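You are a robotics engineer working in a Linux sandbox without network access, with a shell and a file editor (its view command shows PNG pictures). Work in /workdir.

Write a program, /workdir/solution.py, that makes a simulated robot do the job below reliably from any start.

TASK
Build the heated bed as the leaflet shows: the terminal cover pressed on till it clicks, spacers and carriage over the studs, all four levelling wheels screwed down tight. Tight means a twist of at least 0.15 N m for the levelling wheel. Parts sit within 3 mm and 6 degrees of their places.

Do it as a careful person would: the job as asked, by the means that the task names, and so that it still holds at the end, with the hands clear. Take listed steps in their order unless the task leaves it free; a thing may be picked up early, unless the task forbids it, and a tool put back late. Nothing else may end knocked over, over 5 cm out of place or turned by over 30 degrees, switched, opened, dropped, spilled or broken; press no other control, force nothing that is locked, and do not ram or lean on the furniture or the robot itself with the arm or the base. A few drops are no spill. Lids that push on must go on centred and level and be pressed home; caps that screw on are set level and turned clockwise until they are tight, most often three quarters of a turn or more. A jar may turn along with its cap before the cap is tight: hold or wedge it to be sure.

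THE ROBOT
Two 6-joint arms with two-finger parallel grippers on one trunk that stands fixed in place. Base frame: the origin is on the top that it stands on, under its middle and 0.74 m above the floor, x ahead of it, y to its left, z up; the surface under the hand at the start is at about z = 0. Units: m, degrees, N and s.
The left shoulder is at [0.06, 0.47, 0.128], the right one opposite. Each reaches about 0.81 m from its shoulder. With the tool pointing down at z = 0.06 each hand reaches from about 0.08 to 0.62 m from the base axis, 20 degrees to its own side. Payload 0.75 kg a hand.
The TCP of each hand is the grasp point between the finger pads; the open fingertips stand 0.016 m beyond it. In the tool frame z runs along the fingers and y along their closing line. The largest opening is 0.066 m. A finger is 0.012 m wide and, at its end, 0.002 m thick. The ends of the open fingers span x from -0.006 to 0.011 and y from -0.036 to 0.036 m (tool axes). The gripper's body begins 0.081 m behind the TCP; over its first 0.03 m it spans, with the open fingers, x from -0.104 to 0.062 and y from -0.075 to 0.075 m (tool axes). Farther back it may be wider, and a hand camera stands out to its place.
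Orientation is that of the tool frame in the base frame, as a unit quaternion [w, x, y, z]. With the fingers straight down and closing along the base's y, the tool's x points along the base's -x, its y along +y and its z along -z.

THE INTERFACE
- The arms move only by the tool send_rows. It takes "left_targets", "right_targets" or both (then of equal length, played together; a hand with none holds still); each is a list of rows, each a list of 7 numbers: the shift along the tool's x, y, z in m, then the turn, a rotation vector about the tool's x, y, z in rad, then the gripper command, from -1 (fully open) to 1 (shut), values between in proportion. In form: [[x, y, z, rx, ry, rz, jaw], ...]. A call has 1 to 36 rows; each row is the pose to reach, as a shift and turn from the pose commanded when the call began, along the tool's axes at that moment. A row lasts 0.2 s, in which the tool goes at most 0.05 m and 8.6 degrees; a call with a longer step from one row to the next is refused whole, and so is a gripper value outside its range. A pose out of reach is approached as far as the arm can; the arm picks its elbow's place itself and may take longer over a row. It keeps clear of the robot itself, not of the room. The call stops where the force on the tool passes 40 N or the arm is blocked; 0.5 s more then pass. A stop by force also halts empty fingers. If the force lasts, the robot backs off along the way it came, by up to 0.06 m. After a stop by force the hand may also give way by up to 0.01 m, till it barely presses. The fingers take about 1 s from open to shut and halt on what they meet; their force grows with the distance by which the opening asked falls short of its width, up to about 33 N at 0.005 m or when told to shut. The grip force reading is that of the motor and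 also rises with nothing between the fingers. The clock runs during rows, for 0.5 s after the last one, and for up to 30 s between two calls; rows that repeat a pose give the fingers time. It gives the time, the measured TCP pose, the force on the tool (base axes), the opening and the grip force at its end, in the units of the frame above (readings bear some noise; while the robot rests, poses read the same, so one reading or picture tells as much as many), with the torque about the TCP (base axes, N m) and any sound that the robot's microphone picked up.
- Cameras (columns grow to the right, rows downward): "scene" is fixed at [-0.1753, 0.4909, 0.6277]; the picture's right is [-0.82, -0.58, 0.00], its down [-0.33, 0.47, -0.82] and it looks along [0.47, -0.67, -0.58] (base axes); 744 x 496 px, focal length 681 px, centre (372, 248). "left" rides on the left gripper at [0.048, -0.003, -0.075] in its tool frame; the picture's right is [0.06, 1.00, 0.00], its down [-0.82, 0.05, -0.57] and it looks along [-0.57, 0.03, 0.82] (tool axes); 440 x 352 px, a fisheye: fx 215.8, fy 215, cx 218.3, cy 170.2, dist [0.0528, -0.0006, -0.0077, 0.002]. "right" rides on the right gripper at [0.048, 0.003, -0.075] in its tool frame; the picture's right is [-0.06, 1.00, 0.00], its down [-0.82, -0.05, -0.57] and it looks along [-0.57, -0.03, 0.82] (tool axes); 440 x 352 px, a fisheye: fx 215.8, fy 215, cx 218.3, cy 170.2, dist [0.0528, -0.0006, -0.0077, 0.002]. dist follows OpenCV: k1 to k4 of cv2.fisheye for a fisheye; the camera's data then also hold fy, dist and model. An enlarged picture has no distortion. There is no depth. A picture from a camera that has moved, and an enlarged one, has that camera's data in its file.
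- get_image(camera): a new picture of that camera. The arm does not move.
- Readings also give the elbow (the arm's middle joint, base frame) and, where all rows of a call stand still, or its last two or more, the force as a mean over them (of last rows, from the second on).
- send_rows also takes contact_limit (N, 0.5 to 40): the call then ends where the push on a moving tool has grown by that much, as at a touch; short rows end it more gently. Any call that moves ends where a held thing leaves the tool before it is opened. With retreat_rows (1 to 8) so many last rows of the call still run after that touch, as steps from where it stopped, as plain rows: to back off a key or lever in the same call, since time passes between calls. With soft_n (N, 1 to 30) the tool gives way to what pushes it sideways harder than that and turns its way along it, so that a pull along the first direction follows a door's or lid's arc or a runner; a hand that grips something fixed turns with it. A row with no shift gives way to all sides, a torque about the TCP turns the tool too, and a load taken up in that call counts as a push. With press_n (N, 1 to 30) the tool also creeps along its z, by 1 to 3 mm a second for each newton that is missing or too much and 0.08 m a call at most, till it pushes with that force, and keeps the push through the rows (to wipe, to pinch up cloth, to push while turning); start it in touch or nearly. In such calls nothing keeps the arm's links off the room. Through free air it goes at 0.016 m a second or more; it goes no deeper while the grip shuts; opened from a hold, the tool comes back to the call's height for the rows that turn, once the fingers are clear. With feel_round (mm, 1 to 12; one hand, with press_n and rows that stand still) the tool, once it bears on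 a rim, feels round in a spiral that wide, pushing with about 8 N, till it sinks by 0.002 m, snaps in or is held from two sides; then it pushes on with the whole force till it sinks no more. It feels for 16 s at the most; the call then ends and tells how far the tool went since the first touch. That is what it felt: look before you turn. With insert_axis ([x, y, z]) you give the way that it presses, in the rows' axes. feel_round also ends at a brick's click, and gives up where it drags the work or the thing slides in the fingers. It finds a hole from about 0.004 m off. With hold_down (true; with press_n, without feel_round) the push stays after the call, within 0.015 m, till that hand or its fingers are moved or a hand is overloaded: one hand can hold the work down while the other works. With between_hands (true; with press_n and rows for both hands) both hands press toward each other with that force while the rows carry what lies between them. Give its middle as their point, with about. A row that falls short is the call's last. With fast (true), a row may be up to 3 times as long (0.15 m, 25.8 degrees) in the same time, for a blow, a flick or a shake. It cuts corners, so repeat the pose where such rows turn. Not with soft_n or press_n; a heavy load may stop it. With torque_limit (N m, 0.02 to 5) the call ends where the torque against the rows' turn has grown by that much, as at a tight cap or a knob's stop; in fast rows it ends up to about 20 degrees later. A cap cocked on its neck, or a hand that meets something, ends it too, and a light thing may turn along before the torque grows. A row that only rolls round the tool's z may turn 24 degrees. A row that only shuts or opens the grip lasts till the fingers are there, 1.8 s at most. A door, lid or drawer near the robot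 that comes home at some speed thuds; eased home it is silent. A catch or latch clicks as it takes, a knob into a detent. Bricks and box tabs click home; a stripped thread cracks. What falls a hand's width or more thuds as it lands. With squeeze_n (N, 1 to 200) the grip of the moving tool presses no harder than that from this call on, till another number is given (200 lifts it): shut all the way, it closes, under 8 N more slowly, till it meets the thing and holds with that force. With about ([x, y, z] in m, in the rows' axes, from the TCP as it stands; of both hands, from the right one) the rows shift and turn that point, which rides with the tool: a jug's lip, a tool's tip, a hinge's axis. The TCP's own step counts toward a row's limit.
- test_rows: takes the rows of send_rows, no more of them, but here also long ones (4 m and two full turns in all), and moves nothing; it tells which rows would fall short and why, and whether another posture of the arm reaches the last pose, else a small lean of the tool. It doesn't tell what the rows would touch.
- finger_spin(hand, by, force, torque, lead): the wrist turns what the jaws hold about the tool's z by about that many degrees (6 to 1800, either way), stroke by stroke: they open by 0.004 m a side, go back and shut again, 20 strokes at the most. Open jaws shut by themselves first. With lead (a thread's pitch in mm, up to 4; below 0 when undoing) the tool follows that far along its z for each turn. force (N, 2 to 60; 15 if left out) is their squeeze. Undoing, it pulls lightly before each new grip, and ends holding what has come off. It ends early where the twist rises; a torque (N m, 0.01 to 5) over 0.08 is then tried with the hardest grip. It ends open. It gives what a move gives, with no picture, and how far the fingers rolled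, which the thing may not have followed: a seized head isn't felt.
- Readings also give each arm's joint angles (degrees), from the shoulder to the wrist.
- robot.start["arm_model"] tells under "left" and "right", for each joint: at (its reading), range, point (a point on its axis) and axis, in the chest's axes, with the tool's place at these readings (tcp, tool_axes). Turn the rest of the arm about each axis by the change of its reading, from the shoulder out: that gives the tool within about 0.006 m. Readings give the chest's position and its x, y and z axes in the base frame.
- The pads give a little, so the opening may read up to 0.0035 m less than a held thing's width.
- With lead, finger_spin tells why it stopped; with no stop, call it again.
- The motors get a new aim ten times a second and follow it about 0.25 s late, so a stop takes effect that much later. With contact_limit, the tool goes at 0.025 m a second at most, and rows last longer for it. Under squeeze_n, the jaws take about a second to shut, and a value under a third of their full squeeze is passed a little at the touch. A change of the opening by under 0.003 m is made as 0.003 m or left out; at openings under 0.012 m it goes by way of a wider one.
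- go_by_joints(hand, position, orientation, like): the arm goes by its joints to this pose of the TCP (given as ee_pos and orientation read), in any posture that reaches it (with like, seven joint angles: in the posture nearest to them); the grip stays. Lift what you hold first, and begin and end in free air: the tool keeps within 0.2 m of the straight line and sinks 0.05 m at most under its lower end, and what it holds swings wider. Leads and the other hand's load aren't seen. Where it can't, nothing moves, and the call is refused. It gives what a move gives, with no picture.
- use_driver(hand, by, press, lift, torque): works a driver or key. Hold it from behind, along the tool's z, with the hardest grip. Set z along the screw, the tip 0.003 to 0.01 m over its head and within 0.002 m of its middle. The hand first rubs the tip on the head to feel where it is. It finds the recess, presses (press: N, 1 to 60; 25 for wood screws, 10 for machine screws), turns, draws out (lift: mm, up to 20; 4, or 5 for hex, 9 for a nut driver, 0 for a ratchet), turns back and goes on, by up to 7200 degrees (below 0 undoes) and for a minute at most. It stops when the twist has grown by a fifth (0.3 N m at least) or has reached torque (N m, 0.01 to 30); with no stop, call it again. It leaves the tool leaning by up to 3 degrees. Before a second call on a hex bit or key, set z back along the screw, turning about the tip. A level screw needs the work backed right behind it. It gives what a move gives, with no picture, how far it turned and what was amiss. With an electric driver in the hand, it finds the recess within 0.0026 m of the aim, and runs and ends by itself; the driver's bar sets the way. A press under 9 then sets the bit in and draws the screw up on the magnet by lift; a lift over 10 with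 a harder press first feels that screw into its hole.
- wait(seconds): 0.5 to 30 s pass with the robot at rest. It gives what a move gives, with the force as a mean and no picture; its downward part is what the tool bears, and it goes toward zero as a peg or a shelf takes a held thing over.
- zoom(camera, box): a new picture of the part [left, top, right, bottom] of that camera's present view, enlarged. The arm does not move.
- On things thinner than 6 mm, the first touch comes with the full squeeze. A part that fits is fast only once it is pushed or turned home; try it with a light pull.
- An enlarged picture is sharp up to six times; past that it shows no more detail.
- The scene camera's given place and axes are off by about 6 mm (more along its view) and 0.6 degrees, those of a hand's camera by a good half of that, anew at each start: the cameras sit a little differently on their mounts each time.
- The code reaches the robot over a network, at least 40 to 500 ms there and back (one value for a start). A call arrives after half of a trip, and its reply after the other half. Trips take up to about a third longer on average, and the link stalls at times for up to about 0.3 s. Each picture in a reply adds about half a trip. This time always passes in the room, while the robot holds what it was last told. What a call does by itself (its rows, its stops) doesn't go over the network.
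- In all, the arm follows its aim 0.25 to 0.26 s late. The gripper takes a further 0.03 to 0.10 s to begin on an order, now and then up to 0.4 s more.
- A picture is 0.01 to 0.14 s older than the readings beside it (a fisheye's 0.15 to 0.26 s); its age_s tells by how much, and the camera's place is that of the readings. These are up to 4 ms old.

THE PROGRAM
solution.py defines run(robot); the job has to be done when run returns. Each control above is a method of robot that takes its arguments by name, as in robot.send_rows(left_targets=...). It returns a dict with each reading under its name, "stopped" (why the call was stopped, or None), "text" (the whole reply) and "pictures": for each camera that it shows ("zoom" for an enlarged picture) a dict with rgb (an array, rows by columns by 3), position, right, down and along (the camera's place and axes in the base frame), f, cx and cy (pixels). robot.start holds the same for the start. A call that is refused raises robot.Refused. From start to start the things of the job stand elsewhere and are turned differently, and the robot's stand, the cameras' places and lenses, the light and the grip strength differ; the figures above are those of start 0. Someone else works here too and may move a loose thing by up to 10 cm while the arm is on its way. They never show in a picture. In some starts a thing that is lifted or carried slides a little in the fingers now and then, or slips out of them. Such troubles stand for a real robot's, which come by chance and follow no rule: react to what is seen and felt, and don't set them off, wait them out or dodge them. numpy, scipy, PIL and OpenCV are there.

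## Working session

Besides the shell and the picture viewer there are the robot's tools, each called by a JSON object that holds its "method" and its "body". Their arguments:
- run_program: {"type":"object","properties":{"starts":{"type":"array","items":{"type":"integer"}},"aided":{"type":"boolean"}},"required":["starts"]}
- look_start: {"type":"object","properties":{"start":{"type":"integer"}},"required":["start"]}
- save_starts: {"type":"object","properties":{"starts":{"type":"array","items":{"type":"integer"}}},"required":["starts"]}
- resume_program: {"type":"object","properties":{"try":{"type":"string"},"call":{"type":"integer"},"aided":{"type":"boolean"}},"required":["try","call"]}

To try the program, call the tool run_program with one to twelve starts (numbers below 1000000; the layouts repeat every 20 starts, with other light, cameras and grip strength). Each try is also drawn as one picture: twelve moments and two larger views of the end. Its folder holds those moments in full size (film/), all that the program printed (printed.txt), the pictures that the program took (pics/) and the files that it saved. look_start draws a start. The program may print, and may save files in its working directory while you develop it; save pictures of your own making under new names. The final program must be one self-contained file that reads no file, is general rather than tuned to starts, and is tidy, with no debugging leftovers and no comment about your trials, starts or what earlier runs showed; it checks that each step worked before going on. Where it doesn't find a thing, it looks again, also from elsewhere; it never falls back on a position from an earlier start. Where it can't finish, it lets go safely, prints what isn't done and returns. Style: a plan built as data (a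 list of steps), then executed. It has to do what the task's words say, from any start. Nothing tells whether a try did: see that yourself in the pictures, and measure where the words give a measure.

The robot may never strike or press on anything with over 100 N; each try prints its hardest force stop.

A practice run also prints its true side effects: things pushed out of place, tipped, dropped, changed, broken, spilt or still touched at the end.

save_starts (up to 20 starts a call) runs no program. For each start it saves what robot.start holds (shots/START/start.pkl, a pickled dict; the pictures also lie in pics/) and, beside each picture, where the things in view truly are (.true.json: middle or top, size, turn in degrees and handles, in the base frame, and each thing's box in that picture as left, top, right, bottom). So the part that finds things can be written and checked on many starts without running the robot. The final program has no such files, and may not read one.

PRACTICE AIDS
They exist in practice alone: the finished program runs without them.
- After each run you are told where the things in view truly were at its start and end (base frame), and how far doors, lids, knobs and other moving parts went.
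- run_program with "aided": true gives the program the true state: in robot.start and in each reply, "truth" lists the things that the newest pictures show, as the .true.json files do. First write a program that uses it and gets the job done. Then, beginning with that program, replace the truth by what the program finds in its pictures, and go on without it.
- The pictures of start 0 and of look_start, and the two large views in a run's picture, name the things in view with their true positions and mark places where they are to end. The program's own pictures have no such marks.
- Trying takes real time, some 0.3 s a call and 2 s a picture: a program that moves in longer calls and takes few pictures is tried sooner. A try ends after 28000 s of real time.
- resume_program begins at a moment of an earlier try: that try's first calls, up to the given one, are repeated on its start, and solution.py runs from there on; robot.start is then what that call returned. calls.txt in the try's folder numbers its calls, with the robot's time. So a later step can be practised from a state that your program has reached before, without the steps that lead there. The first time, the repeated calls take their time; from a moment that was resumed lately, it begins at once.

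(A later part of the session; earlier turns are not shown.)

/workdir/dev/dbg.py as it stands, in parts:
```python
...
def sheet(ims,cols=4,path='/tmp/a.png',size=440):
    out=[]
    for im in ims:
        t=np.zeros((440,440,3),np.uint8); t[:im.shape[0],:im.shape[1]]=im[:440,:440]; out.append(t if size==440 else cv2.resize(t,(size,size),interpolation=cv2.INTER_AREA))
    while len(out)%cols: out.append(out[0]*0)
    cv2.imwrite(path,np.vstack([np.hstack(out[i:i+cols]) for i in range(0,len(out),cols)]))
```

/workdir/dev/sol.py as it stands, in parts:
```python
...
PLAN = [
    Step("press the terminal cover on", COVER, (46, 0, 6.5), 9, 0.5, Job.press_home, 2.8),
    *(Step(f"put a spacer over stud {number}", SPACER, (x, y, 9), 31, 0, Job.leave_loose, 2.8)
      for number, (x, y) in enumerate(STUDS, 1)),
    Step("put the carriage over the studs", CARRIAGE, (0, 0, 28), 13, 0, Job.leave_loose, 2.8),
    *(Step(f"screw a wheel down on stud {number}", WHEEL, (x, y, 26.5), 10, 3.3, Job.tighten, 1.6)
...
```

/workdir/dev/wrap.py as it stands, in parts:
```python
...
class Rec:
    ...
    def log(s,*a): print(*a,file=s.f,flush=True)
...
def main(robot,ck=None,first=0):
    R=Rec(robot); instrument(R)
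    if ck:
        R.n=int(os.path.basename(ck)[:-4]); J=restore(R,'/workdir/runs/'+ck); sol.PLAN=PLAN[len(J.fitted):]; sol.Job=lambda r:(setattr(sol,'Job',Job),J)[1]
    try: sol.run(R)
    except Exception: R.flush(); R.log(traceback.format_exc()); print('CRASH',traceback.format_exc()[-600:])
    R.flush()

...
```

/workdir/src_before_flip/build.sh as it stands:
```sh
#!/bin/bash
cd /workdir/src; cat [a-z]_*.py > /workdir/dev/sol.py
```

{"method": "run_program", "body": {"starts": [40,41,42,43,44,45,46,47,48,49]}}

```text
start 40: the program ran to its end; ended at 1535 s after 1011 calls; force stops 0; side effects: none; picture: runs/030_start40/film.png
truly, at the start (base frame, m): silicone spacer middle [0.289, 0.156, 0.019], turned 175.0 degrees; silicone spacer middle [0.236, -0.041, 0.019], turned 98.0 degrees; silicone spacer middle [0.216, -0.116, 0.008], turned 90.0 degrees; silicone spacer middle [0.165, 0.115, 0.009], turned 124.0 degrees; bed carriage middle [0.415, 0.147, 0.019], turned -79.0 degrees; terminal cover middle [0.228, 0.026, 0.017], turned -166.0 degrees; levelling wheel middle [0.453, -0.069, 0.016], turned -115.0 degrees; levelling wheel middle [0.318, -0.28, 0.016], turned -67.0 degrees; levelling wheel middle [0.308, 0.1, 0.016], turned 156.0 degrees; levelling wheel middle [0.371, -0.223, 0.016], turned 82.0 degrees; heated bed middle [0.35, -0.06, 0.027], turned -90.0 degrees; bed kit board middle [0.35, -0.06, 0.008], turned -90.0 degrees; heated bed leaflet middle [0.617, -0.066, 0.133], turned -83.0 degrees; teal t-shirt middle [0.365, 0.423, 0.039], its own corners (two of the hem, then the upper outer ends) [[0.361, 0.343, 0.006], [0.342, 0.419, 0.005], [0.464, 0.44, 0.005], [0.292, 0.363, 0.007]], the middle of its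 top edge [0.418, 0.514, 0.005], 17% lying open; washing tub middle [0.375, 0.415, 0.03], turned 0.0 degrees; folded teal t-shirt middle [0.322, -0.5, 0.052], turned -90.0 degrees
truly, at the end (base frame, m): silicone spacer middle [0.391, -0.109, 0.023], turned 53.0 degrees; silicone spacer middle [0.311, -0.107, 0.023], turned -177.0 degrees; silicone spacer middle [0.392, -0.013, 0.023], turned -153.0 degrees; silicone spacer middle [0.312, -0.012, 0.023], turned 30.0 degrees; bed carriage middle [0.352, -0.061, 0.04], turned -91.0 degrees; terminal cover middle [0.397, -0.061, 0.02], turned 89.0 degrees; levelling wheel middle [0.312, -0.012, 0.04], turned -119.0 degrees; levelling wheel middle [0.392, -0.013, 0.04], turned -126.0 degrees; levelling wheel middle [0.391, -0.109, 0.04], turned 35.0 degrees; levelling wheel middle [0.311, -0.108, 0.04], turned -169.0 degrees; teal t-shirt middle [0.365, 0.423, 0.039], its own corners (two of the hem, then the upper outer ends) [[0.361, 0.343, 0.006], [0.342, 0.419, 0.005], [0.464, 0.44, 0.005], [0.292, 0.363, 0.007]], the middle of its top edge [0.418, 0.514, 0.005], 17% lying open; folded teal t-shirt middle [0.322, -0.5, 0.052], turned -90.0 degrees; washing tub middle [0.375, 0.415, 0.03], turned 0.0 degrees; folded teal t-shirt middle [0.333, -0.501, 0.031], turned -89.0 degrees; folded teal t-shirt middle [0.324, -0.498, 0.01], turned -91.0 degrees; heated bed middle [0.351, -0.06, 0.027], turned -91.0 degrees
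The bed is built.

start 41: the program ran to its end; ended at 1393 s after 1013 calls; force stops 0; side effects: none; picture: runs/030_start41/film.png
truly, at the start (base frame, m): silicone spacer middle [0.217, 0.189, 0.009], turned 36.0 degrees; silicone spacer middle [0.305, 0.094, 0.019], turned -6.0 degrees; silicone spacer middle [0.199, 0.029, 0.009], turned -34.0 degrees; silicone spacer middle [0.212, 0.086, 0.009], turned 51.0 degrees; bed carriage middle [0.39, 0.12, 0.019], turned -84.0 degrees; terminal cover middle [0.272, 0.069, 0.017], turned 95.0 degrees; levelling wheel middle [0.353, -0.163, 0.016], turned -70.0 degrees; levelling wheel middle [0.325, -0.271, 0.016], turned -13.0 degrees; levelling wheel middle [0.471, -0.247, 0.016], turned 0.0 degrees; levelling wheel middle [0.435, -0.173, 0.016], turned -119.0 degrees; heated bed middle [0.35, -0.06, 0.027], turned -90.0 degrees; bed kit board middle [0.35, -0.06, 0.008], turned -90.0 degrees; folded teal t-shirt middle [0.322, -0.5, 0.052], turned -90.0 degrees; folded teal t-shirt middle [0.333, -0.501, 0.031], turned -89.0 degrees; heated bed leaflet middle [0.64, 0.022, 0.133], turned -96.0 degrees; folded teal t-shirt middle [0.324, -0.498, 0.01], turned -91.0 degrees
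truly, at the end (base frame, m): silicone spacer middle [0.392, -0.109, 0.023], turned -127.0 degrees; silicone spacer middle [0.313, -0.012, 0.023], turned 142.0 degrees; silicone spacer middle [0.392, -0.013, 0.023], turned -32.0 degrees; silicone spacer middle [0.312, -0.107, 0.023], turned -113.0 degrees; bed carriage middle [0.352, -0.061, 0.04], turned -91.0 degrees; terminal cover middle [0.398, -0.061, 0.02], turned 89.0 degrees; levelling wheel middle [0.311, -0.108, 0.04], turned 50.0 degrees; levelling wheel middle [0.393, -0.013, 0.04], turned -85.0 degrees; levelling wheel middle [0.391, -0.109, 0.04], turned -144.0 degrees; levelling wheel middle [0.313, -0.012, 0.04], turned -113.0 degrees; teal t-shirt middle [0.365, 0.423, 0.039], its own corners (two of the hem, then the upper outer ends) [[0.361, 0.343, 0.006], [0.342, 0.419, 0.005], [0.464, 0.44, 0.005], [0.292, 0.363, 0.007]], the middle of its top edge [0.418, 0.514, 0.005], 17% lying open; folded teal t-shirt middle [0.322, -0.5, 0.052], turned -90.0 degrees; washing tub middle [0.375, 0.415, 0.03], turned 0.0 degrees; folded teal t-shirt middle [0.333, -0.501, 0.031], turned -89.0 degrees; folded teal t-shirt middle [0.324, -0.498, 0.01], turned -91.0 degrees; heated bed middle [0.352, -0.06, 0.027], turned -91.0 degrees
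The bed is built.

start 42: the program ran to its end; ended at 1554 s after 1069 calls; force stops 0; side effects: none; picture: runs/030_start42/film.png
truly, at the start (base frame, m): silicone spacer middle [0.391, 0.256, 0.019], turned -109.0 degrees; silicone spacer middle [0.242, 0.14, 0.019], turned 15.0 degrees; silicone spacer middle [0.213, -0.042, 0.009], turned 23.0 degrees; silicone spacer middle [0.178, -0.154, 0.009], turned 158.0 degrees; bed carriage middle [0.39, 0.17, 0.019], turned -84.0 degrees; terminal cover middle [0.236, -0.219, 0.017], turned 166.0 degrees; levelling wheel middle [0.453, -0.171, 0.016], turned 24.0 degrees; levelling wheel middle [0.443, 0.047, 0.016], turned -98.0 degrees; levelling wheel middle [0.451, -0.048, 0.016], turned 129.0 degrees; levelling wheel middle [0.379, -0.145, 0.016], turned -173.0 degrees; heated bed middle [0.35, -0.01, 0.027], turned -90.0 degrees; bed kit board middle [0.35, -0.01, 0.008], turned -90.0 degrees; teal t-shirt middle [0.365, 0.473, 0.039], its own corners (two of the hem, then the upper outer ends) [[0.361, 0.393, 0.006], [0.342, 0.469, 0.005], [0.464, 0.49, 0.005], [0.292, 0.413, 0.007]], the middle of its top edge [0.418, 0.564, 0.005], 17% lying open; washing tub middle [0.375, 0.465, 0.03], turned 0.0 degrees; heated bed leaflet middle [0.616, -0.002, 0.133], turned -97.0 degrees; folded teal t-shirt middle [0.322, -0.45, 0.052], turned -90.0 degrees
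truly, at the end (base frame, m): silicone spacer middle [0.311, 0.037, 0.023], turned 131.0 degrees; silicone spacer middle [0.392, 0.036, 0.023], turned 61.0 degrees; silicone spacer middle [0.391, -0.06, 0.023], turned 3.0 degrees; silicone spacer middle [0.311, -0.059, 0.023], turned -130.0 degrees; bed carriage middle [0.352, -0.012, 0.04], turned -90.0 degrees; terminal cover middle [0.398, -0.012, 0.02], turned 90.0 degrees; levelling wheel middle [0.391, -0.06, 0.04], turned -103.0 degrees; levelling wheel middle [0.392, 0.036, 0.04], turned 74.0 degrees; levelling wheel middle [0.312, 0.037, 0.04], turned 5.0 degrees; levelling wheel middle [0.311, -0.059, 0.04], turned -71.0 degrees; folded teal t-shirt middle [0.322, -0.45, 0.052], turned -90.0 degrees; folded teal t-shirt middle [0.333, -0.451, 0.031], turned -89.0 degrees; teal t-shirt middle [0.365, 0.473, 0.039], its own corners (two of the hem, then the upper outer ends) [[0.361, 0.393, 0.006], [0.342, 0.469, 0.005], [0.464, 0.49, 0.005], [0.292, 0.413, 0.007]], the middle of its top edge [0.418, 0.564, 0.005], 17% lying open; folded teal t-shirt middle [0.324, -0.448, 0.01], turned -91.0 degrees; washing tub middle [0.375, 0.465, 0.03], turned 0.0 degrees; heated bed middle [0.352, -0.012, 0.027], turned -90.0 degrees
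screw a wheel down on stud 4: the levelling wheel has been moved
The bed is built.

start 43: the program ran to its end; ended at 2852 s after 1550 calls; force stops 0; side effects: none; picture: runs/030_start43/film.png
truly, at the start (base frame, m): silicone spacer middle [0.301, 0.223, 0.009], turned 175.0 degrees; silicone spacer middle [0.25, -0.061, 0.019], turned -4.0 degrees; silicone spacer middle [0.203, 0.128, 0.009], turned 62.0 degrees; silicone spacer middle [0.184, -0.183, 0.009], turned 31.0 degrees; bed carriage middle [0.39, 0.12, 0.019], turned -84.0 degrees; terminal cover middle [0.245, -0.237, 0.017], turned -173.0 degrees; levelling wheel middle [0.335, -0.172, 0.016], turned 56.0 degrees; levelling wheel middle [0.318, -0.28, 0.016], turned -67.0 degrees; levelling wheel middle [0.452, -0.202, 0.016], turned -81.0 degrees; levelling wheel middle [0.452, -0.13, 0.016], turned -33.0 degrees; heated bed middle [0.35, -0.06, 0.027], turned -90.0 degrees; bed kit board middle [0.35, -0.06, 0.008], turned -90.0 degrees; heated bed leaflet middle [0.617, -0.04, 0.133], turned -84.0 degrees; folded teal t-shirt middle [0.322, -0.5, 0.052], turned -90.0 degrees; folded teal t-shirt middle [0.333, -0.501, 0.031], turned -89.0 degrees; folded teal t-shirt middle [0.324, -0.498, 0.01], turned -91.0 degrees
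truly, at the end (base frame, m): silicone spacer middle [0.324, -0.117, 0.023], turned 24.0 degrees; silicone spacer middle [0.289, -0.045, 0.023], turned 21.0 degrees; silicone spacer middle [0.41, -0.073, 0.023], turned -52.0 degrees; bed carriage middle [0.349, -0.059, 0.04], turned -153.0 degrees; terminal cover middle [0.37, -0.1, 0.02], turned 27.0 degrees; levelling wheel middle [0.288, -0.045, 0.04], turned 82.0 degrees; levelling wheel middle [0.41, -0.073, 0.04], turned 174.0 degrees; levelling wheel middle [0.453, -0.202, 0.016], turned -81.0 degrees; levelling wheel middle [0.374, -0.002, 0.04], turned -21.0 degrees; teal t-shirt middle [0.365, 0.423, 0.039], its own corners (two of the hem, then the upper outer ends) [[0.361, 0.343, 0.006], [0.342, 0.419, 0.005], [0.464, 0.44, 0.005], [0.292, 0.363, 0.007]], the middle of its top edge [0.418, 0.514, 0.005], 17% lying open; folded teal t-shirt middle [0.322, -0.5, 0.052], turned -90.0 degrees; washing tub middle [0.375, 0.415, 0.03], turned 0.0 degrees; folded teal t-shirt middle [0.333, -0.501, 0.031], turned -89.0 degrees; folded teal t-shirt middle [0.324, -0.498, 0.01], turned -91.0 degrees; heated bed middle [0.349, -0.059, 0.027], turned -153.0 degrees; bed kit board middle [0.351, -0.06, 0.008], turned -90.0 degrees
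put the carriage over the studs: the carriage keeps catching
put the carriage over the studs: the carriage is not down on its seat
put the carriage over the studs: the carriage is not down on its seat
put the carriage over the studs: the carriage is not down on its seat
put the carriage over the studs: the carriage is not down on its seat
put the carriage over the studs: the carriage is not down on its seat
put the carriage over the studs: the carriage is not down on its seat
put the carriage over the studs: the carriage is not down on its seat
screw a wheel down on stud 1: the bed's rim is not where it was expected
screw a wheel down on stud 2: the bed's rim is not where it was expected
screw a wheel down on stud 2: the bed's rim is not where it was expected
screw a wheel down on stud 2: the bed's rim is not where it was expected
screw a wheel down on stud 3: there is no room to take the levelling wheel
screw a wheel down on stud 3: the levelling wheel has been moved
screw a wheel down on stud 3: what looked like a loose levelling wheel is none
screw a wheel down on stud 3: the bed's rim is not where it was expected
screw a wheel down on stud 4: what looked like a loose levelling wheel is none
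screw a wheel down on stud 4: what looked like a loose levelling wheel is none
screw a wheel down on stud 4: what looked like a loose levelling wheel is none
screw a wheel down on stud 4: what looked like a loose levelling wheel is none
screw a wheel down on stud 4: what looked like a loose levelling wheel is none
screw a wheel down on stud 4: the levelling wheel has been moved
screw a wheel down on stud 4: what looked like a loose levelling wheel is none
screw a wheel down on stud 4: what looked like a loose levelling wheel is none
screw a wheel down on stud 4: what looked like a loose levelling wheel is none
screw a wheel down on stud 4: what looked like a loose levelling wheel is none
Not done: screw a wheel down on stud 4

start 44: the program ran to its end; ended at 1440 s after 1005 calls; force stops 0; side effects: none; picture: runs/030_start44/film.png
truly, at the start (base frame, m): silicone spacer middle [0.246, 0.176, 0.019], turned -25.0 degrees; silicone spacer middle [0.231, 0.111, 0.019], turned 37.0 degrees; silicone spacer middle [0.27, -0.214, 0.019], turned 151.0 degrees; silicone spacer middle [0.285, -0.175, 0.019], turned 158.0 degrees; bed carriage middle [0.361, 0.119, 0.019], turned -99.0 degrees; terminal cover middle [0.253, -0.08, 0.017], turned 12.0 degrees; levelling wheel middle [0.375, -0.184, 0.016], turned 105.0 degrees; levelling wheel middle [0.46, 0.017, 0.016], turned -105.0 degrees; levelling wheel middle [0.459, -0.164, 0.016], turned -157.0 degrees; levelling wheel middle [0.431, -0.279, 0.016], turned -126.0 degrees; heated bed middle [0.35, -0.06, 0.027], turned -90.0 degrees; bed kit board middle [0.35, -0.06, 0.008], turned -90.0 degrees; heated bed leaflet middle [0.644, -0.001, 0.133], turned -84.0 degrees; folded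 teal t-shirt middle [0.322, -0.5, 0.052], turned -90.0 degrees; teal t-shirt middle [0.365, 0.423, 0.039], its own corners (two of the hem, then the upper outer ends) [[0.361, 0.343, 0.006], [0.342, 0.419, 0.005], [0.464, 0.44, 0.005], [0.292, 0.363, 0.007]], the middle of its top edge [0.418, 0.514, 0.005], 17% lying open; washing tub middle [0.375, 0.415, 0.03], turned 0.0 degrees
truly, at the end (base frame, m): silicone spacer middle [0.393, -0.109, 0.023], turned -162.0 degrees; silicone spacer middle [0.313, -0.013, 0.023], turned -37.0 degrees; silicone spacer middle [0.393, -0.013, 0.023], turned 151.0 degrees; silicone spacer middle [0.312, -0.108, 0.023], turned -6.0 degrees; bed carriage middle [0.353, -0.061, 0.04], turned -90.0 degrees; terminal cover middle [0.399, -0.061, 0.02], turned -90.0 degrees; levelling wheel middle [0.313, -0.109, 0.04], turned -160.0 degrees; levelling wheel middle [0.393, -0.109, 0.04], turned 87.0 degrees; levelling wheel middle [0.313, -0.013, 0.04], turned -149.0 degrees; levelling wheel middle [0.393, -0.013, 0.04], turned -174.0 degrees; teal t-shirt middle [0.365, 0.423, 0.039], its own corners (two of the hem, then the upper outer ends) [[0.361, 0.343, 0.006], [0.342, 0.419, 0.005], [0.464, 0.44, 0.005], [0.292, 0.363, 0.007]], the middle of its top edge [0.418, 0.514, 0.005], 17% lying open; folded teal t-shirt middle [0.322, -0.5, 0.052], turned -90.0 degrees; washing tub middle [0.375, 0.415, 0.03], turned 0.0 degrees; folded teal t-shirt middle [0.333, -0.501, 0.031], turned -89.0 degrees; folded teal t-shirt middle [0.324, -0.498, 0.01], turned -91.0 degrees; heated bed middle [0.353, -0.061, 0.027], turned -90.0 degrees
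The bed is built.

start 45: the program ran to its end; ended at 1521 s after 1067 calls; force stops 0; side effects: none; picture: runs/030_start45/film.png
truly, at the start (base frame, m): silicone spacer middle [0.294, 0.22, 0.009], turned 101.0 degrees; silicone spacer middle [0.23, 0.002, 0.019], turned -131.0 degrees; silicone spacer middle [0.184, -0.232, 0.009], turned -169.0 degrees; silicone spacer middle [0.255, -0.077, 0.019], turned 66.0 degrees; bed carriage middle [0.391, 0.095, 0.019], turned 51.0 degrees; terminal cover middle [0.21, -0.077, 0.007], turned 67.0 degrees; levelling wheel middle [0.47, -0.267, 0.016], turned 104.0 degrees; levelling wheel middle [0.311, -0.194, 0.016], turned 175.0 degrees; levelling wheel middle [0.311, -0.26, 0.016], turned 47.0 degrees; levelling wheel middle [0.403, -0.28, 0.016], turned -21.0 degrees; heated bed middle [0.35, -0.06, 0.027], turned -90.0 degrees; bed kit board middle [0.35, -0.06, 0.008], turned -90.0 degrees; heated bed leaflet middle [0.612, -0.044, 0.133], turned -93.0 degrees; folded teal t-shirt middle [0.322, -0.5, 0.052], turned -90.0 degrees; folded teal t-shirt middle [0.333, -0.501, 0.031], turned -89.0 degrees; folded teal t-shirt middle [0.324, -0.498, 0.01], turned -91.0 degrees
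truly, at the end (base frame, m): silicone spacer middle [0.391, -0.108, 0.023], turned 1.0 degrees; silicone spacer middle [0.313, -0.011, 0.023], turned -134.0 degrees; silicone spacer middle [0.392, -0.013, 0.023], turned -157.0 degrees; silicone spacer middle [0.312, -0.107, 0.023], turned 158.0 degrees; bed carriage middle [0.351, -0.06, 0.04], turned 89.0 degrees; terminal cover middle [0.398, -0.061, 0.02], turned 89.0 degrees; levelling wheel middle [0.391, -0.109, 0.04], turned -41.0 degrees; levelling wheel middle [0.311, -0.108, 0.04], turned -72.0 degrees; levelling wheel middle [0.392, -0.013, 0.04], turned -14.0 degrees; levelling wheel middle [0.312, -0.012, 0.04], turned 4.0 degrees; teal t-shirt middle [0.365, 0.423, 0.039], its own corners (two of the hem, then the upper outer ends) [[0.361, 0.343, 0.006], [0.342, 0.419, 0.005], [0.464, 0.44, 0.005], [0.292, 0.363, 0.007]], the middle of its top edge [0.418, 0.514, 0.005], 17% lying open; folded teal t-shirt middle [0.322, -0.5, 0.052], turned -90.0 degrees; washing tub middle [0.375, 0.415, 0.03], turned 0.0 degrees; folded teal t-shirt middle [0.333, -0.501, 0.031], turned -89.0 degrees; folded teal t-shirt middle [0.324, -0.498, 0.01], turned -91.0 degrees; heated bed middle [0.352, -0.06, 0.027], turned -91.0 degrees
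The bed is built.

start 46: the program ran to its end; ended at 1449 s after 1001 calls; force stops 0; side effects: none; picture: runs/030_start46/film.png
truly, at the start (base frame, m): silicone spacer middle [0.213, 0.207, 0.009], turned 99.0 degrees; silicone spacer middle [0.244, 0.117, 0.019], turned 61.0 degrees; silicone spacer middle [0.254, -0.021, 0.019], turned -116.0 degrees; silicone spacer middle [0.254, -0.225, 0.019], turned -37.0 degrees; bed carriage middle [0.377, 0.165, 0.019], turned -130.0 degrees; terminal cover middle [0.149, 0.119, 0.007], turned 147.0 degrees; levelling wheel middle [0.31, -0.277, 0.016], turned -137.0 degrees; levelling wheel middle [0.385, -0.27, 0.016], turned -53.0 degrees; levelling wheel middle [0.451, -0.219, 0.016], turned -15.0 degrees; levelling wheel middle [0.469, -0.15, 0.016], turned 25.0 degrees; heated bed middle [0.35, -0.06, 0.027], turned -90.0 degrees; bed kit board middle [0.35, -0.06, 0.008], turned -90.0 degrees; heated bed leaflet middle [0.645, -0.015, 0.133], turned -87.0 degrees; teal t-shirt middle [0.365, 0.423, 0.039], its own corners (two of the hem, then the upper outer ends) [[0.361, 0.343, 0.006], [0.342, 0.419, 0.005], [0.464, 0.44, 0.005], [0.292, 0.363, 0.007]], the middle of its top edge [0.418, 0.514, 0.005], 17% lying open; washing tub middle [0.375, 0.415, 0.03], turned 0.0 degrees; folded teal t-shirt middle [0.322, -0.5, 0.052], turned -90.0 degrees
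truly, at the end (base frame, m): silicone spacer middle [0.392, -0.109, 0.023], turned -9.0 degrees; silicone spacer middle [0.312, -0.012, 0.023], turned -68.0 degrees; silicone spacer middle [0.312, -0.108, 0.023], turned -26.0 degrees; silicone spacer middle [0.392, -0.013, 0.023], turned -37.0 degrees; bed carriage middle [0.353, -0.061, 0.04], turned 90.0 degrees; terminal cover middle [0.398, -0.061, 0.02], turned 90.0 degrees; levelling wheel middle [0.392, -0.013, 0.04], turned 170.0 degrees; levelling wheel middle [0.312, -0.109, 0.04], turned 49.0 degrees; levelling wheel middle [0.312, -0.013, 0.04], turned -2.0 degrees; levelling wheel middle [0.392, -0.109, 0.04], turned -134.0 degrees; teal t-shirt middle [0.365, 0.423, 0.039], its own corners (two of the hem, then the upper outer ends) [[0.361, 0.343, 0.006], [0.342, 0.419, 0.005], [0.464, 0.44, 0.005], [0.292, 0.363, 0.007]], the middle of its top edge [0.418, 0.514, 0.005], 17% lying open; folded teal t-shirt middle [0.322, -0.5, 0.052], turned -90.0 degrees; washing tub middle [0.375, 0.415, 0.03], turned 0.0 degrees; folded teal t-shirt middle [0.333, -0.501, 0.031], turned -89.0 degrees; folded teal t-shirt middle [0.324, -0.498, 0.01], turned -91.0 degrees; heated bed middle [0.352, -0.061, 0.027], turned -90.0 degrees
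put a spacer over stud 4: the spacer has been moved
The bed is built.

start 47: the program ran to its end; ended at 1393 s after 980 calls; force stops 0; side effects: none; picture: runs/030_start47/film.png
truly, at the start (base frame, m): silicone spacer middle [0.232, 0.204, 0.019], turned 5.0 degrees; silicone spacer middle [0.252, 0.015, 0.019], turned 159.0 degrees; silicone spacer middle [0.269, -0.021, 0.019], turned 68.0 degrees; silicone spacer middle [0.194, 0.025, 0.009], turned 97.0 degrees; bed carriage middle [0.376, 0.094, 0.019], turned 60.0 degrees; terminal cover middle [0.261, -0.23, 0.017], turned 124.0 degrees; levelling wheel middle [0.473, -0.184, 0.016], turned 99.0 degrees; levelling wheel middle [0.323, -0.264, 0.016], turned -159.0 degrees; levelling wheel middle [0.463, -0.098, 0.016], turned -115.0 degrees; levelling wheel middle [0.394, -0.239, 0.016], turned -95.0 degrees; heated bed middle [0.35, -0.06, 0.027], turned -90.0 degrees; bed kit board middle [0.35, -0.06, 0.008], turned -90.0 degrees; heated bed leaflet middle [0.632, -0.023, 0.133], turned -96.0 degrees; folded teal t-shirt middle [0.322, -0.5, 0.052], turned -90.0 degrees; folded teal t-shirt middle [0.333, -0.501, 0.031], turned -89.0 degrees; folded teal t-shirt middle [0.324, -0.498, 0.01], turned -91.0 degrees
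truly, at the end (base frame, m): silicone spacer middle [0.393, -0.109, 0.023], turned -96.0 degrees; silicone spacer middle [0.313, -0.014, 0.023], turned -93.0 degrees; silicone spacer middle [0.392, -0.014, 0.023], turned 69.0 degrees; silicone spacer middle [0.313, -0.109, 0.023], turned -36.0 degrees; bed carriage middle [0.353, -0.061, 0.04], turned 90.0 degrees; terminal cover middle [0.399, -0.061, 0.02], turned 90.0 degrees; levelling wheel middle [0.313, -0.013, 0.04], turned 105.0 degrees; levelling wheel middle [0.393, -0.013, 0.04], turned 152.0 degrees; levelling wheel middle [0.393, -0.109, 0.04], turned 79.0 degrees; levelling wheel middle [0.313, -0.109, 0.04], turned 6.0 degrees; teal t-shirt middle [0.365, 0.423, 0.039], its own corners (two of the hem, then the upper outer ends) [[0.361, 0.343, 0.006], [0.342, 0.419, 0.005], [0.464, 0.44, 0.005], [0.292, 0.363, 0.007]], the middle of its top edge [0.418, 0.514, 0.005], 17% lying open; folded teal t-shirt middle [0.322, -0.5, 0.052], turned -90.0 degrees; washing tub middle [0.375, 0.415, 0.03], turned 0.0 degrees; folded teal t-shirt middle [0.333, -0.501, 0.031], turned -89.0 degrees; folded teal t-shirt middle [0.324, -0.498, 0.01], turned -91.0 degrees; heated bed middle [0.353, -0.061, 0.027], turned -90.0 degrees
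The bed is built.

start 48: the program ran to its end; ended at 1393 s after 1012 calls; force stops 0; side effects: none; picture: runs/030_start48/film.png
truly, at the start (base frame, m): silicone spacer middle [0.289, 0.2, 0.019], turned 96.0 degrees; silicone spacer middle [0.297, 0.097, 0.019], turned 27.0 degrees; silicone spacer middle [0.235, -0.028, 0.019], turned -18.0 degrees; silicone spacer middle [0.242, 0.134, 0.019], turned -106.0 degrees; bed carriage middle [0.39, 0.12, 0.019], turned -84.0 degrees; terminal cover middle [0.2, -0.202, 0.009], turned 97.0 degrees; levelling wheel middle [0.346, -0.196, 0.016], turned 81.0 degrees; levelling wheel middle [0.318, -0.28, 0.016], turned -67.0 degrees; levelling wheel middle [0.45, -0.195, 0.016], turned -95.0 degrees; levelling wheel middle [0.394, -0.264, 0.016], turned 17.0 degrees; heated bed middle [0.35, -0.06, 0.027], turned -90.0 degrees; bed kit board middle [0.35, -0.06, 0.008], turned -90.0 degrees; heated bed leaflet middle [0.633, 0.039, 0.133], turned -85.0 degrees; teal t-shirt middle [0.365, 0.423, 0.039], its own corners (two of the hem, then the upper outer ends) [[0.361, 0.343, 0.006], [0.342, 0.419, 0.005], [0.464, 0.44, 0.005], [0.292, 0.363, 0.007]], the middle of its top edge [0.418, 0.514, 0.005], 17% lying open; washing tub middle [0.375, 0.415, 0.03], turned 0.0 degrees; folded teal t-shirt middle [0.322, -0.5, 0.052], turned -90.0 degrees
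truly, at the end (base frame, m): silicone spacer middle [0.393, -0.108, 0.023], turned 39.0 degrees; silicone spacer middle [0.313, -0.107, 0.023], turned 177.0 degrees; silicone spacer middle [0.393, -0.012, 0.023], turned -34.0 degrees; silicone spacer middle [0.313, -0.012, 0.023], turned 59.0 degrees; bed carriage middle [0.353, -0.06, 0.04], turned -91.0 degrees; terminal cover middle [0.399, -0.06, 0.02], turned 90.0 degrees; levelling wheel middle [0.313, -0.012, 0.04], turned 165.0 degrees; levelling wheel middle [0.393, -0.012, 0.04], turned -40.0 degrees; levelling wheel middle [0.392, -0.108, 0.04], turned -151.0 degrees; levelling wheel middle [0.312, -0.108, 0.04], turned 179.0 degrees; teal t-shirt middle [0.365, 0.423, 0.039], its own corners (two of the hem, then the upper outer ends) [[0.361, 0.343, 0.006], [0.342, 0.419, 0.005], [0.464, 0.44, 0.005], [0.292, 0.363, 0.007]], the middle of its top edge [0.418, 0.514, 0.005], 17% lying open; folded teal t-shirt middle [0.322, -0.5, 0.052], turned -90.0 degrees; washing tub middle [0.375, 0.415, 0.03], turned 0.0 degrees; folded teal t-shirt middle [0.333, -0.501, 0.031], turned -89.0 degrees; folded teal t-shirt middle [0.324, -0.498, 0.01], turned -91.0 degrees; heated bed middle [0.353, -0.06, 0.027], turned -90.0 degrees
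put a spacer over stud 1: the spacer has been moved
The bed is built.

start 49: the program ran to its end; ended at 1590 s after 1081 calls; force stops 0; side effects: none; picture: runs/030_start49/film.png
truly, at the start (base frame, m): silicone spacer middle [0.249, 0.201, 0.019], turned -19.0 degrees; silicone spacer middle [0.229, -0.068, 0.019], turned 155.0 degrees; silicone spacer middle [0.216, -0.034, 0.009], turned -89.0 degrees; silicone spacer middle [0.227, -0.218, 0.019], turned 144.0 degrees; bed carriage middle [0.419, 0.128, 0.019], turned 14.0 degrees; terminal cover middle [0.157, -0.178, 0.007], turned 174.0 degrees; levelling wheel middle [0.33, -0.2, 0.016], turned -90.0 degrees; levelling wheel middle [0.352, -0.264, 0.016], turned 44.0 degrees; levelling wheel middle [0.437, -0.225, 0.016], turned -120.0 degrees; levelling wheel middle [0.462, -0.126, 0.016], turned -70.0 degrees; heated bed middle [0.35, -0.06, 0.027], turned -90.0 degrees; bed kit board middle [0.35, -0.06, 0.008], turned -90.0 degrees; heated bed leaflet middle [0.648, -0.084, 0.133], turned -91.0 degrees; folded teal t-shirt middle [0.322, -0.5, 0.052], turned -90.0 degrees; folded teal t-shirt middle [0.333, -0.501, 0.031], turned -89.0 degrees; folded teal t-shirt middle [0.324, -0.498, 0.01], turned -91.0 degrees
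truly, at the end (base frame, m): silicone spacer middle [0.391, -0.108, 0.023], turned -143.0 degrees; silicone spacer middle [0.312, -0.107, 0.023], turned -102.0 degrees; silicone spacer middle [0.313, -0.012, 0.023], turned 31.0 degrees; silicone spacer middle [0.393, -0.013, 0.023], turned 137.0 degrees; bed carriage middle [0.352, -0.061, 0.04], turned -91.0 degrees; terminal cover middle [0.398, -0.061, 0.02], turned 89.0 degrees; levelling wheel middle [0.311, -0.108, 0.04], turned 2.0 degrees; levelling wheel middle [0.393, -0.013, 0.04], turned -10.0 degrees; levelling wheel middle [0.313, -0.012, 0.04], turned -101.0 degrees; levelling wheel middle [0.391, -0.109, 0.04], turned 152.0 degrees; teal t-shirt middle [0.365, 0.423, 0.039], its own corners (two of the hem, then the upper outer ends) [[0.361, 0.343, 0.006], [0.342, 0.419, 0.005], [0.464, 0.44, 0.005], [0.292, 0.363, 0.007]], the middle of its top edge [0.418, 0.514, 0.005], 17% lying open; folded teal t-shirt middle [0.322, -0.5, 0.052], turned -90.0 degrees; washing tub middle [0.375, 0.415, 0.03], turned 0.0 degrees; folded teal t-shirt middle [0.333, -0.501, 0.031], turned -89.0 degrees; folded teal t-shirt middle [0.324, -0.498, 0.01], turned -91.0 degrees; heated bed middle [0.352, -0.06, 0.027], turned -91.0 degrees
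The bed is built.
```

View /workdir/runs/030_start43/film.png

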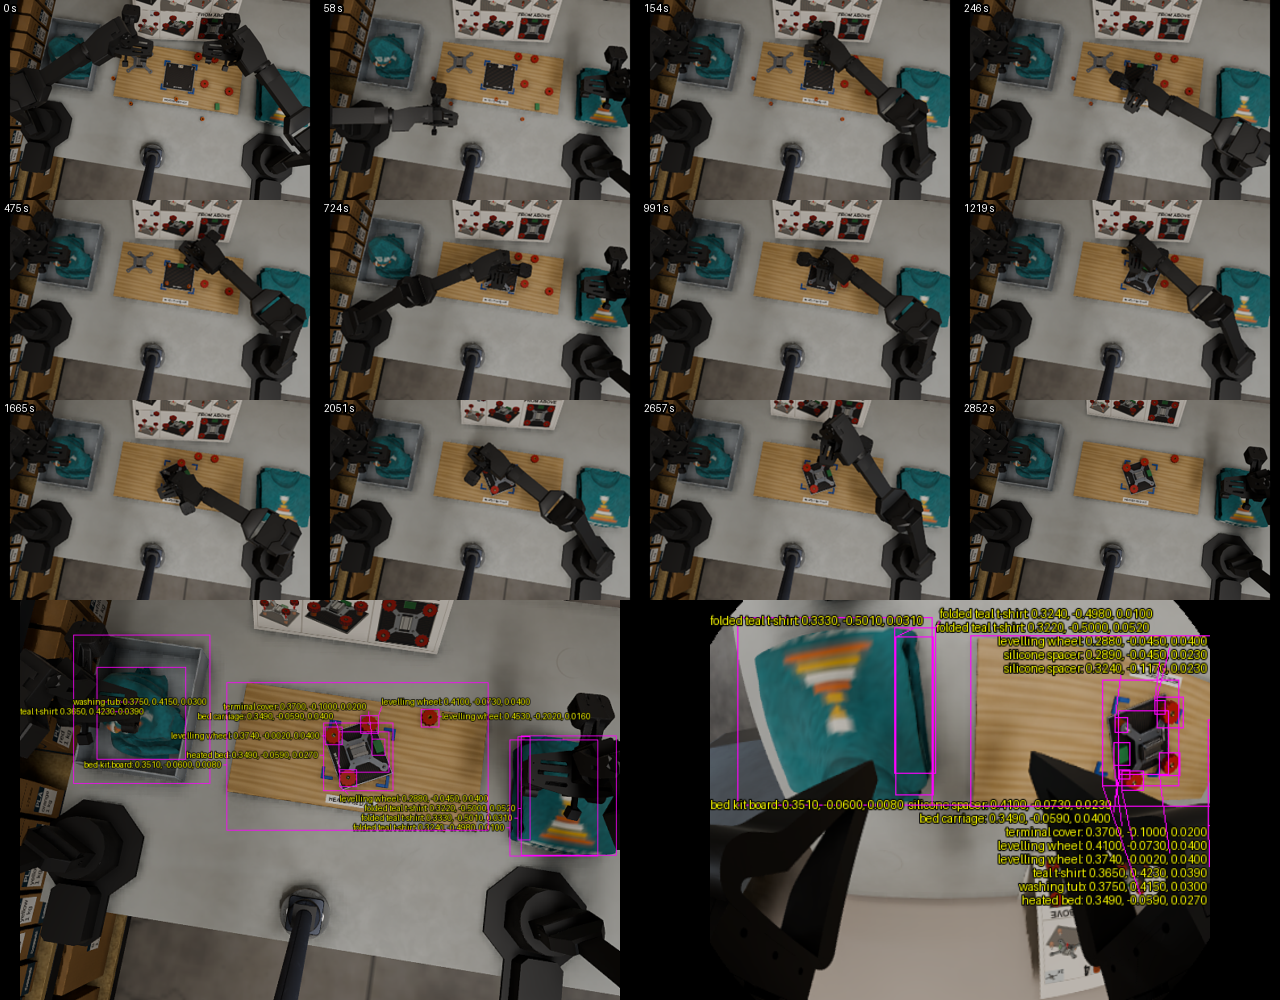

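```bash
cd /workdir && ls runs/030_start43 runs/030_start43/film; ls runs/030_start43/pics/*.png | sed 's/.*\///; s/.png//' | sort -n | tr '\n' ' ' | cut -c1-2500; awk '$2>400 && $2<720' runs/030_start43/calls.txt | awk '{printf "%s:%s ", $1, substr($4,1,1)}'
```

```text
runs/030_start43:
calls.txt
film
film.png
pics
printed.txt
solution.py

runs/030_start43/film:
00_0s.png
01_58s.png
02_154s.png
03_246s.png
04_475s.png
05_724s.png
06_991s.png
07_1219s.png
08_1665s.png
09_2051s.png
10_2657s.png
11_2852s.png
000_left 000_right 000_scene 004_zoom 022_right 025_zoom 027_zoom 031_zoom 037_zoom 055_zoom 057_zoom 061_zoom 067_right 069_right 072_right 076_left 078_left 082_right 083_zoom 087_zoom 093_zoom 098_zoom 099_zoom 103_zoom 104_zoom 106_zoom 125_zoom 126_zoom 129_right 130_zoom 133_zoom 140_zoom 144_zoom 145_zoom 148_zoom 149_zoom 158_zoom 159_zoom 162_right 163_zoom 166_zoom 172_zoom 175_zoom 176_zoom 181_zoom 182_zoom 190_zoom 191_zoom 197_left 198_zoom 201_zoom 206_zoom 211_zoom 212_zoom 216_zoom 217_zoom 222_zoom 231_zoom 232_zoom 235_left 236_zoom 239_zoom 245_zoom 254_left 255_zoom 262_zoom 269_zoom 273_zoom 274_zoom 283_zoom 284_zoom 288_zoom 297_zoom 298_zoom 302_left 303_zoom 307_zoom 312_zoom 315_zoom 316_zoom 322_zoom 323_zoom 327_zoom 333_zoom 334_zoom 343_zoom 344_zoom 352_zoom 358_zoom 365_zoom 366_zoom 374_zoom 375_zoom 383_zoom 392_zoom 396_zoom 402_zoom 403_zoom 412_zoom 413_zoom 421_zoom 430_zoom 434_zoom 451_right 452_zoom 455_zoom 460_zoom 463_zoom 464_zoom 468_zoom 469_zoom 475_zoom 481_zoom 482_zoom 486_zoom 487_zoom 495_zoom 496_zoom 498_zoom 499_zoom 501_zoom 505_zoom 513_zoom 514_zoom 516_zoom 517_zoom 519_zoom 523_zoom 531_zoom 532_zoom 534_zoom 535_zoom 537_zoom 542_zoom 550_zoom 551_zoom 553_zoom 554_zoom 556_zoom 560_zoom 569_zoom 570_zoom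 572_zoom 573_zoom 575_zoom 580_zoom 588_zoom 589_zoom 591_zoom 592_zoom 594_zoom 601_zoom 609_zoom 610_zoom 612_zoom 613_zoom 615_zoom 619_zoom 626_zoom 627_zoom 629_right 630_zoom 633_zoom 642_zoom 645_zoom 646_zoom 651_zoom 652_zoom 657_zoom 675_zoom 681_zoom 703_zoom 708_zoom 730_zoom 736_zoom 758_zoom 764_zoom 786_zoom 792_zoom 810_zoom 817_zoom 824_zoom 826_right 828_right 830_right 833_left 836_left 839_zoom 840_zoom 842_zoom 847_zoom 855_zoom 861_zoom 868_zoom 869_zoom 871_right 872_zoom 876_zoom 881_zoom 884_zoom 885_zoom 888_zoom 889_zoom 895_zoom 897_zoom 918_zoom 927_zoom 949_zoom 955_zoom 977_zoom 983_zoom 1004_zoom 1010_zoom 1032_zoom 1038_zoom 1047_zoom 1052_zoom 1059_zoom 1062_right 1064_right 1066_right 1069_left 1071_left 1075_zoom 1078_right 1080_right 1082_right 1086_left 1088_left 1092_zoom 1095_right 1097_right 1099_right 1102_left 1104_left 1108_zoom 1109_zoom 1111_zoom 1115_zoom 1122_zoom 1126_zoom 1133_zoom 1134_zoom 1137_right 1139_right 1140_zoom 1142_right 1143_zoom 1150_zoom 1153_left 1154_zoom 1159_right 1160_zoom 1163_zoom 1168_zoom 1171_zoom 1172_zoom 1174_zoom 1175_zoom 1193_zoom 1199_zoom 1221_zoom 1225_zoom 1247_zoom 1254_zoom 1276_zoom 1281_zoom 1303_zoom 131
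214:s 215:s 216:s 217:g 218:z 219:s 220:s 221:s 222:s 223:s 224:s 225:z 226:s 227:s 228:s 229:s 230:s 231:z 232:s 233:s 234:s 235:z 236:z 237:s 238:s 239:s 240:s 241:s 242:s 243:s 244:z 245:z 246:s 247:s 248:s 249:z 250:s 251:s 252:s 253:s 254:s 255:s 256:s 257:z 258:z 259:s 260:s 261:s 262:g 263:z 264:s 265:s 266:z 267:s 268:s 269:s 270:s 271:z 272:s 273:s 274:z 275:z 276:s 277:s 278:s 279:s 280:z 281:z 282:s 283:s 284:s 285:z 286:s 287:s 288:s 289:s 290:s 291:z 292:z 293:s 294:s 295:s 296:s 297:s 298:s 299:s 300:z 301:z 302:s 303:s 304:s 305:s 306:s 307:s 308:s 309:z 310:s 311:s 312:s 313:s 314:z 315:s 316:s 317:s 318:s 319:s 320:s 321:z 322:z 323:s 324:s 325:s 326:s 327:s 328:s 329:z 330:z 331:s 332:s 333:s 334:s 335:s 336:s 337:s 338:z 339:s 340:s 341:s 342:s 343:s 344:s 345:s 346:z 347:s 348:s 349:s 350:z 351:s 352:s 353:s 354:s 355:s 356:z 357:z 358:s 359:s 360:s 361:s 362:s 363:s 364:s 365:z 366:z 367:s 368:s 369:s 370:s 371:s 372:s 373:s 374:z 
```

```bash
cd /workdir && cat > dev/pics.py <<'EOF'
import sys; sys.path.insert(0,'/workdir/dev')
import cv2,dbg,glob,numpy as np
run=sys.argv[1]; ims=[]
for n in sys.argv[2:]:
    f=glob.glob(f'/workdir/runs/{run}/pics/{int(n):03d}_*.png')[0]; im=cv2.imread(f)
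    cv2.putText(im,n,(3,24),0,.8,(0,0,0),4); cv2.putText(im,n,(3,24),0,.8,(255,255,255),2); ims.append(im)
dbg.sheet(ims,cols=4,size=400)
EOF
python3 dev/pics.py 030_start43 303 312 315 316 322 323 327 333 334 343 344 352
```

```text
(no output)
```

View /tmp/a.png

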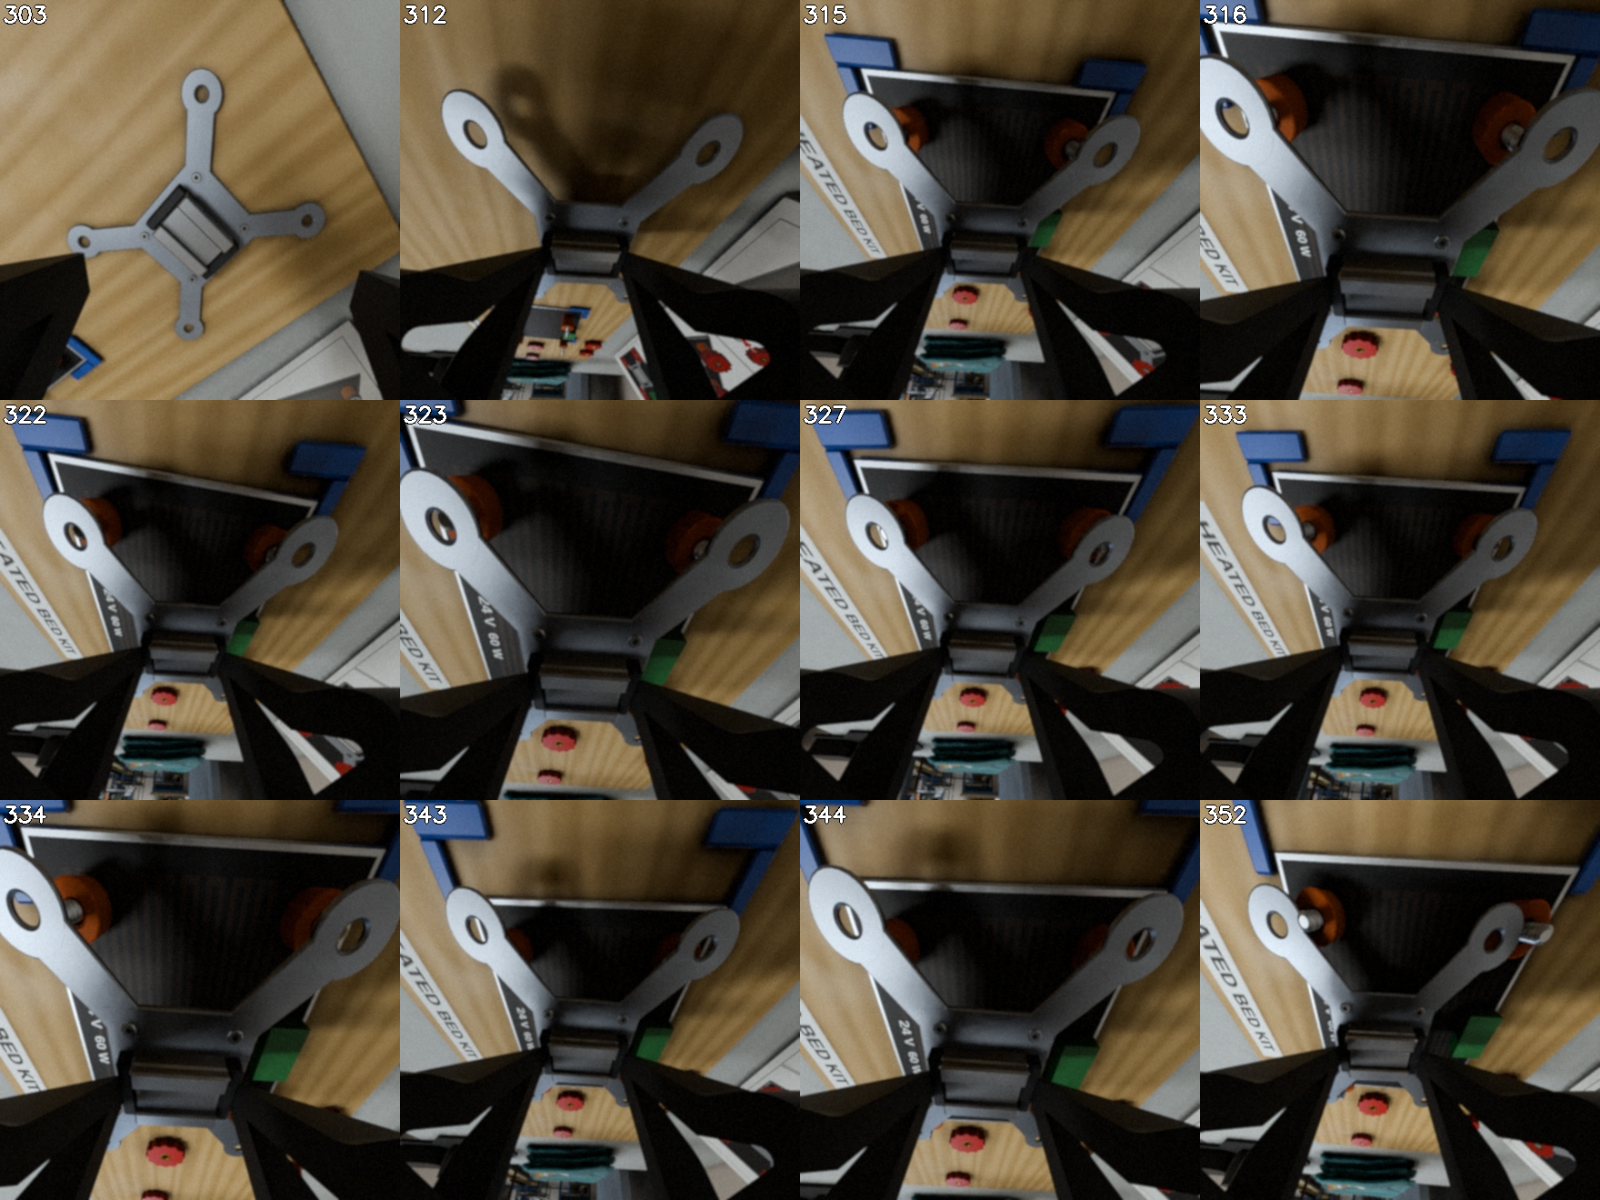

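```bash
cd /workdir && cat > solution.py <<'EOF'
import sys; sys.path.insert(0,'/workdir/dev')
from wrap import *
import wrap
def run(robot):
    sol.PLAN=PLAN[:6]; sol.ATTEMPTS=2
    g=Rec.__getattr__
    def ga(s,name):
        f=g(s,name)
        def h(**kw):
            r=f(**kw)
            if name=='zoom' and s.n>250:
                s.log('   truth',[(t['name'].split()[-1],t['centre'],t['yaw'],t.get('tilt'),t.get('foot_top_z')) for t in r.get('truth',[]) if t['name'] in('bed carriage','heated bed')])
            return r
        return h
    Rec.__getattr__=ga
    main(robot)
EOF
```

```text
(no output)
```

{"method": "run_program", "body": {"starts": [43], "aided": true}}

```text
start 43: the program ran to its end; ended at 291 s after 157 calls; force stops 0; side effects: none; picture: runs/031_start43/film.png
truly, at the start (base frame, m): silicone spacer middle [0.301, 0.223, 0.009], turned 175.0 degrees; silicone spacer middle [0.25, -0.061, 0.019], turned -4.0 degrees; silicone spacer middle [0.203, 0.128, 0.009], turned 62.0 degrees; silicone spacer middle [0.184, -0.183, 0.009], turned 31.0 degrees; bed carriage middle [0.39, 0.12, 0.019], turned -84.0 degrees; terminal cover middle [0.245, -0.237, 0.017], turned -173.0 degrees; levelling wheel middle [0.335, -0.172, 0.016], turned 56.0 degrees; levelling wheel middle [0.318, -0.28, 0.016], turned -67.0 degrees; levelling wheel middle [0.452, -0.202, 0.016], turned -81.0 degrees; levelling wheel middle [0.452, -0.13, 0.016], turned -33.0 degrees; heated bed middle [0.35, -0.06, 0.027], turned -90.0 degrees; bed kit board middle [0.35, -0.06, 0.008], turned -90.0 degrees; heated bed leaflet middle [0.617, -0.04, 0.133], turned -84.0 degrees; folded teal t-shirt middle [0.322, -0.5, 0.052], turned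 -90.0 degrees; folded teal t-shirt middle [0.333, -0.501, 0.031], turned -89.0 degrees; folded teal t-shirt middle [0.324, -0.498, 0.01], turned -91.0 degrees
truly, at the end (base frame, m): silicone spacer middle [0.301, 0.223, 0.009], turned 175.0 degrees; silicone spacer middle [0.25, -0.061, 0.019], turned -4.0 degrees; silicone spacer middle [0.203, 0.128, 0.009], turned 62.0 degrees; silicone spacer middle [0.431, 0.037, 0.018], turned -56.0 degrees; bed carriage middle [0.39, 0.12, 0.019], turned -84.0 degrees; terminal cover middle [0.395, -0.062, 0.02], turned 90.0 degrees; levelling wheel middle [0.335, -0.172, 0.016], turned 56.0 degrees; levelling wheel middle [0.318, -0.28, 0.016], turned -67.0 degrees; levelling wheel middle [0.452, -0.202, 0.016], turned -81.0 degrees; levelling wheel middle [0.452, -0.13, 0.016], turned -33.0 degrees; teal t-shirt middle [0.365, 0.423, 0.039], its own corners (two of the hem, then the upper outer ends) [[0.361, 0.343, 0.006], [0.342, 0.419, 0.005], [0.464, 0.44, 0.005], [0.292, 0.363, 0.007]], the middle of its top edge [0.418, 0.514, 0.005], 17% lying open; folded teal t-shirt middle [0.322, -0.5, 0.052], turned -90.0 degrees; washing tub middle [0.375, 0.415, 0.03], turned 0.0 degrees; folded teal t-shirt middle [0.333, -0.501, 0.031], turned -89.0 degrees; folded teal t-shirt middle [0.324, -0.498, 0.01], turned -91.0 degrees; heated bed middle [0.349, -0.062, 0.027], turned -90.0 degrees
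put a spacer over stud 1: the spacer has been moved
put a spacer over stud 1: the spacer is not down on its seat
Not done: put a spacer over stud 1
Not done: put a spacer over stud 2
Not done: put a spacer over stud 3
Not done: put a spacer over stud 4
Not done: put the carriage over the studs
```

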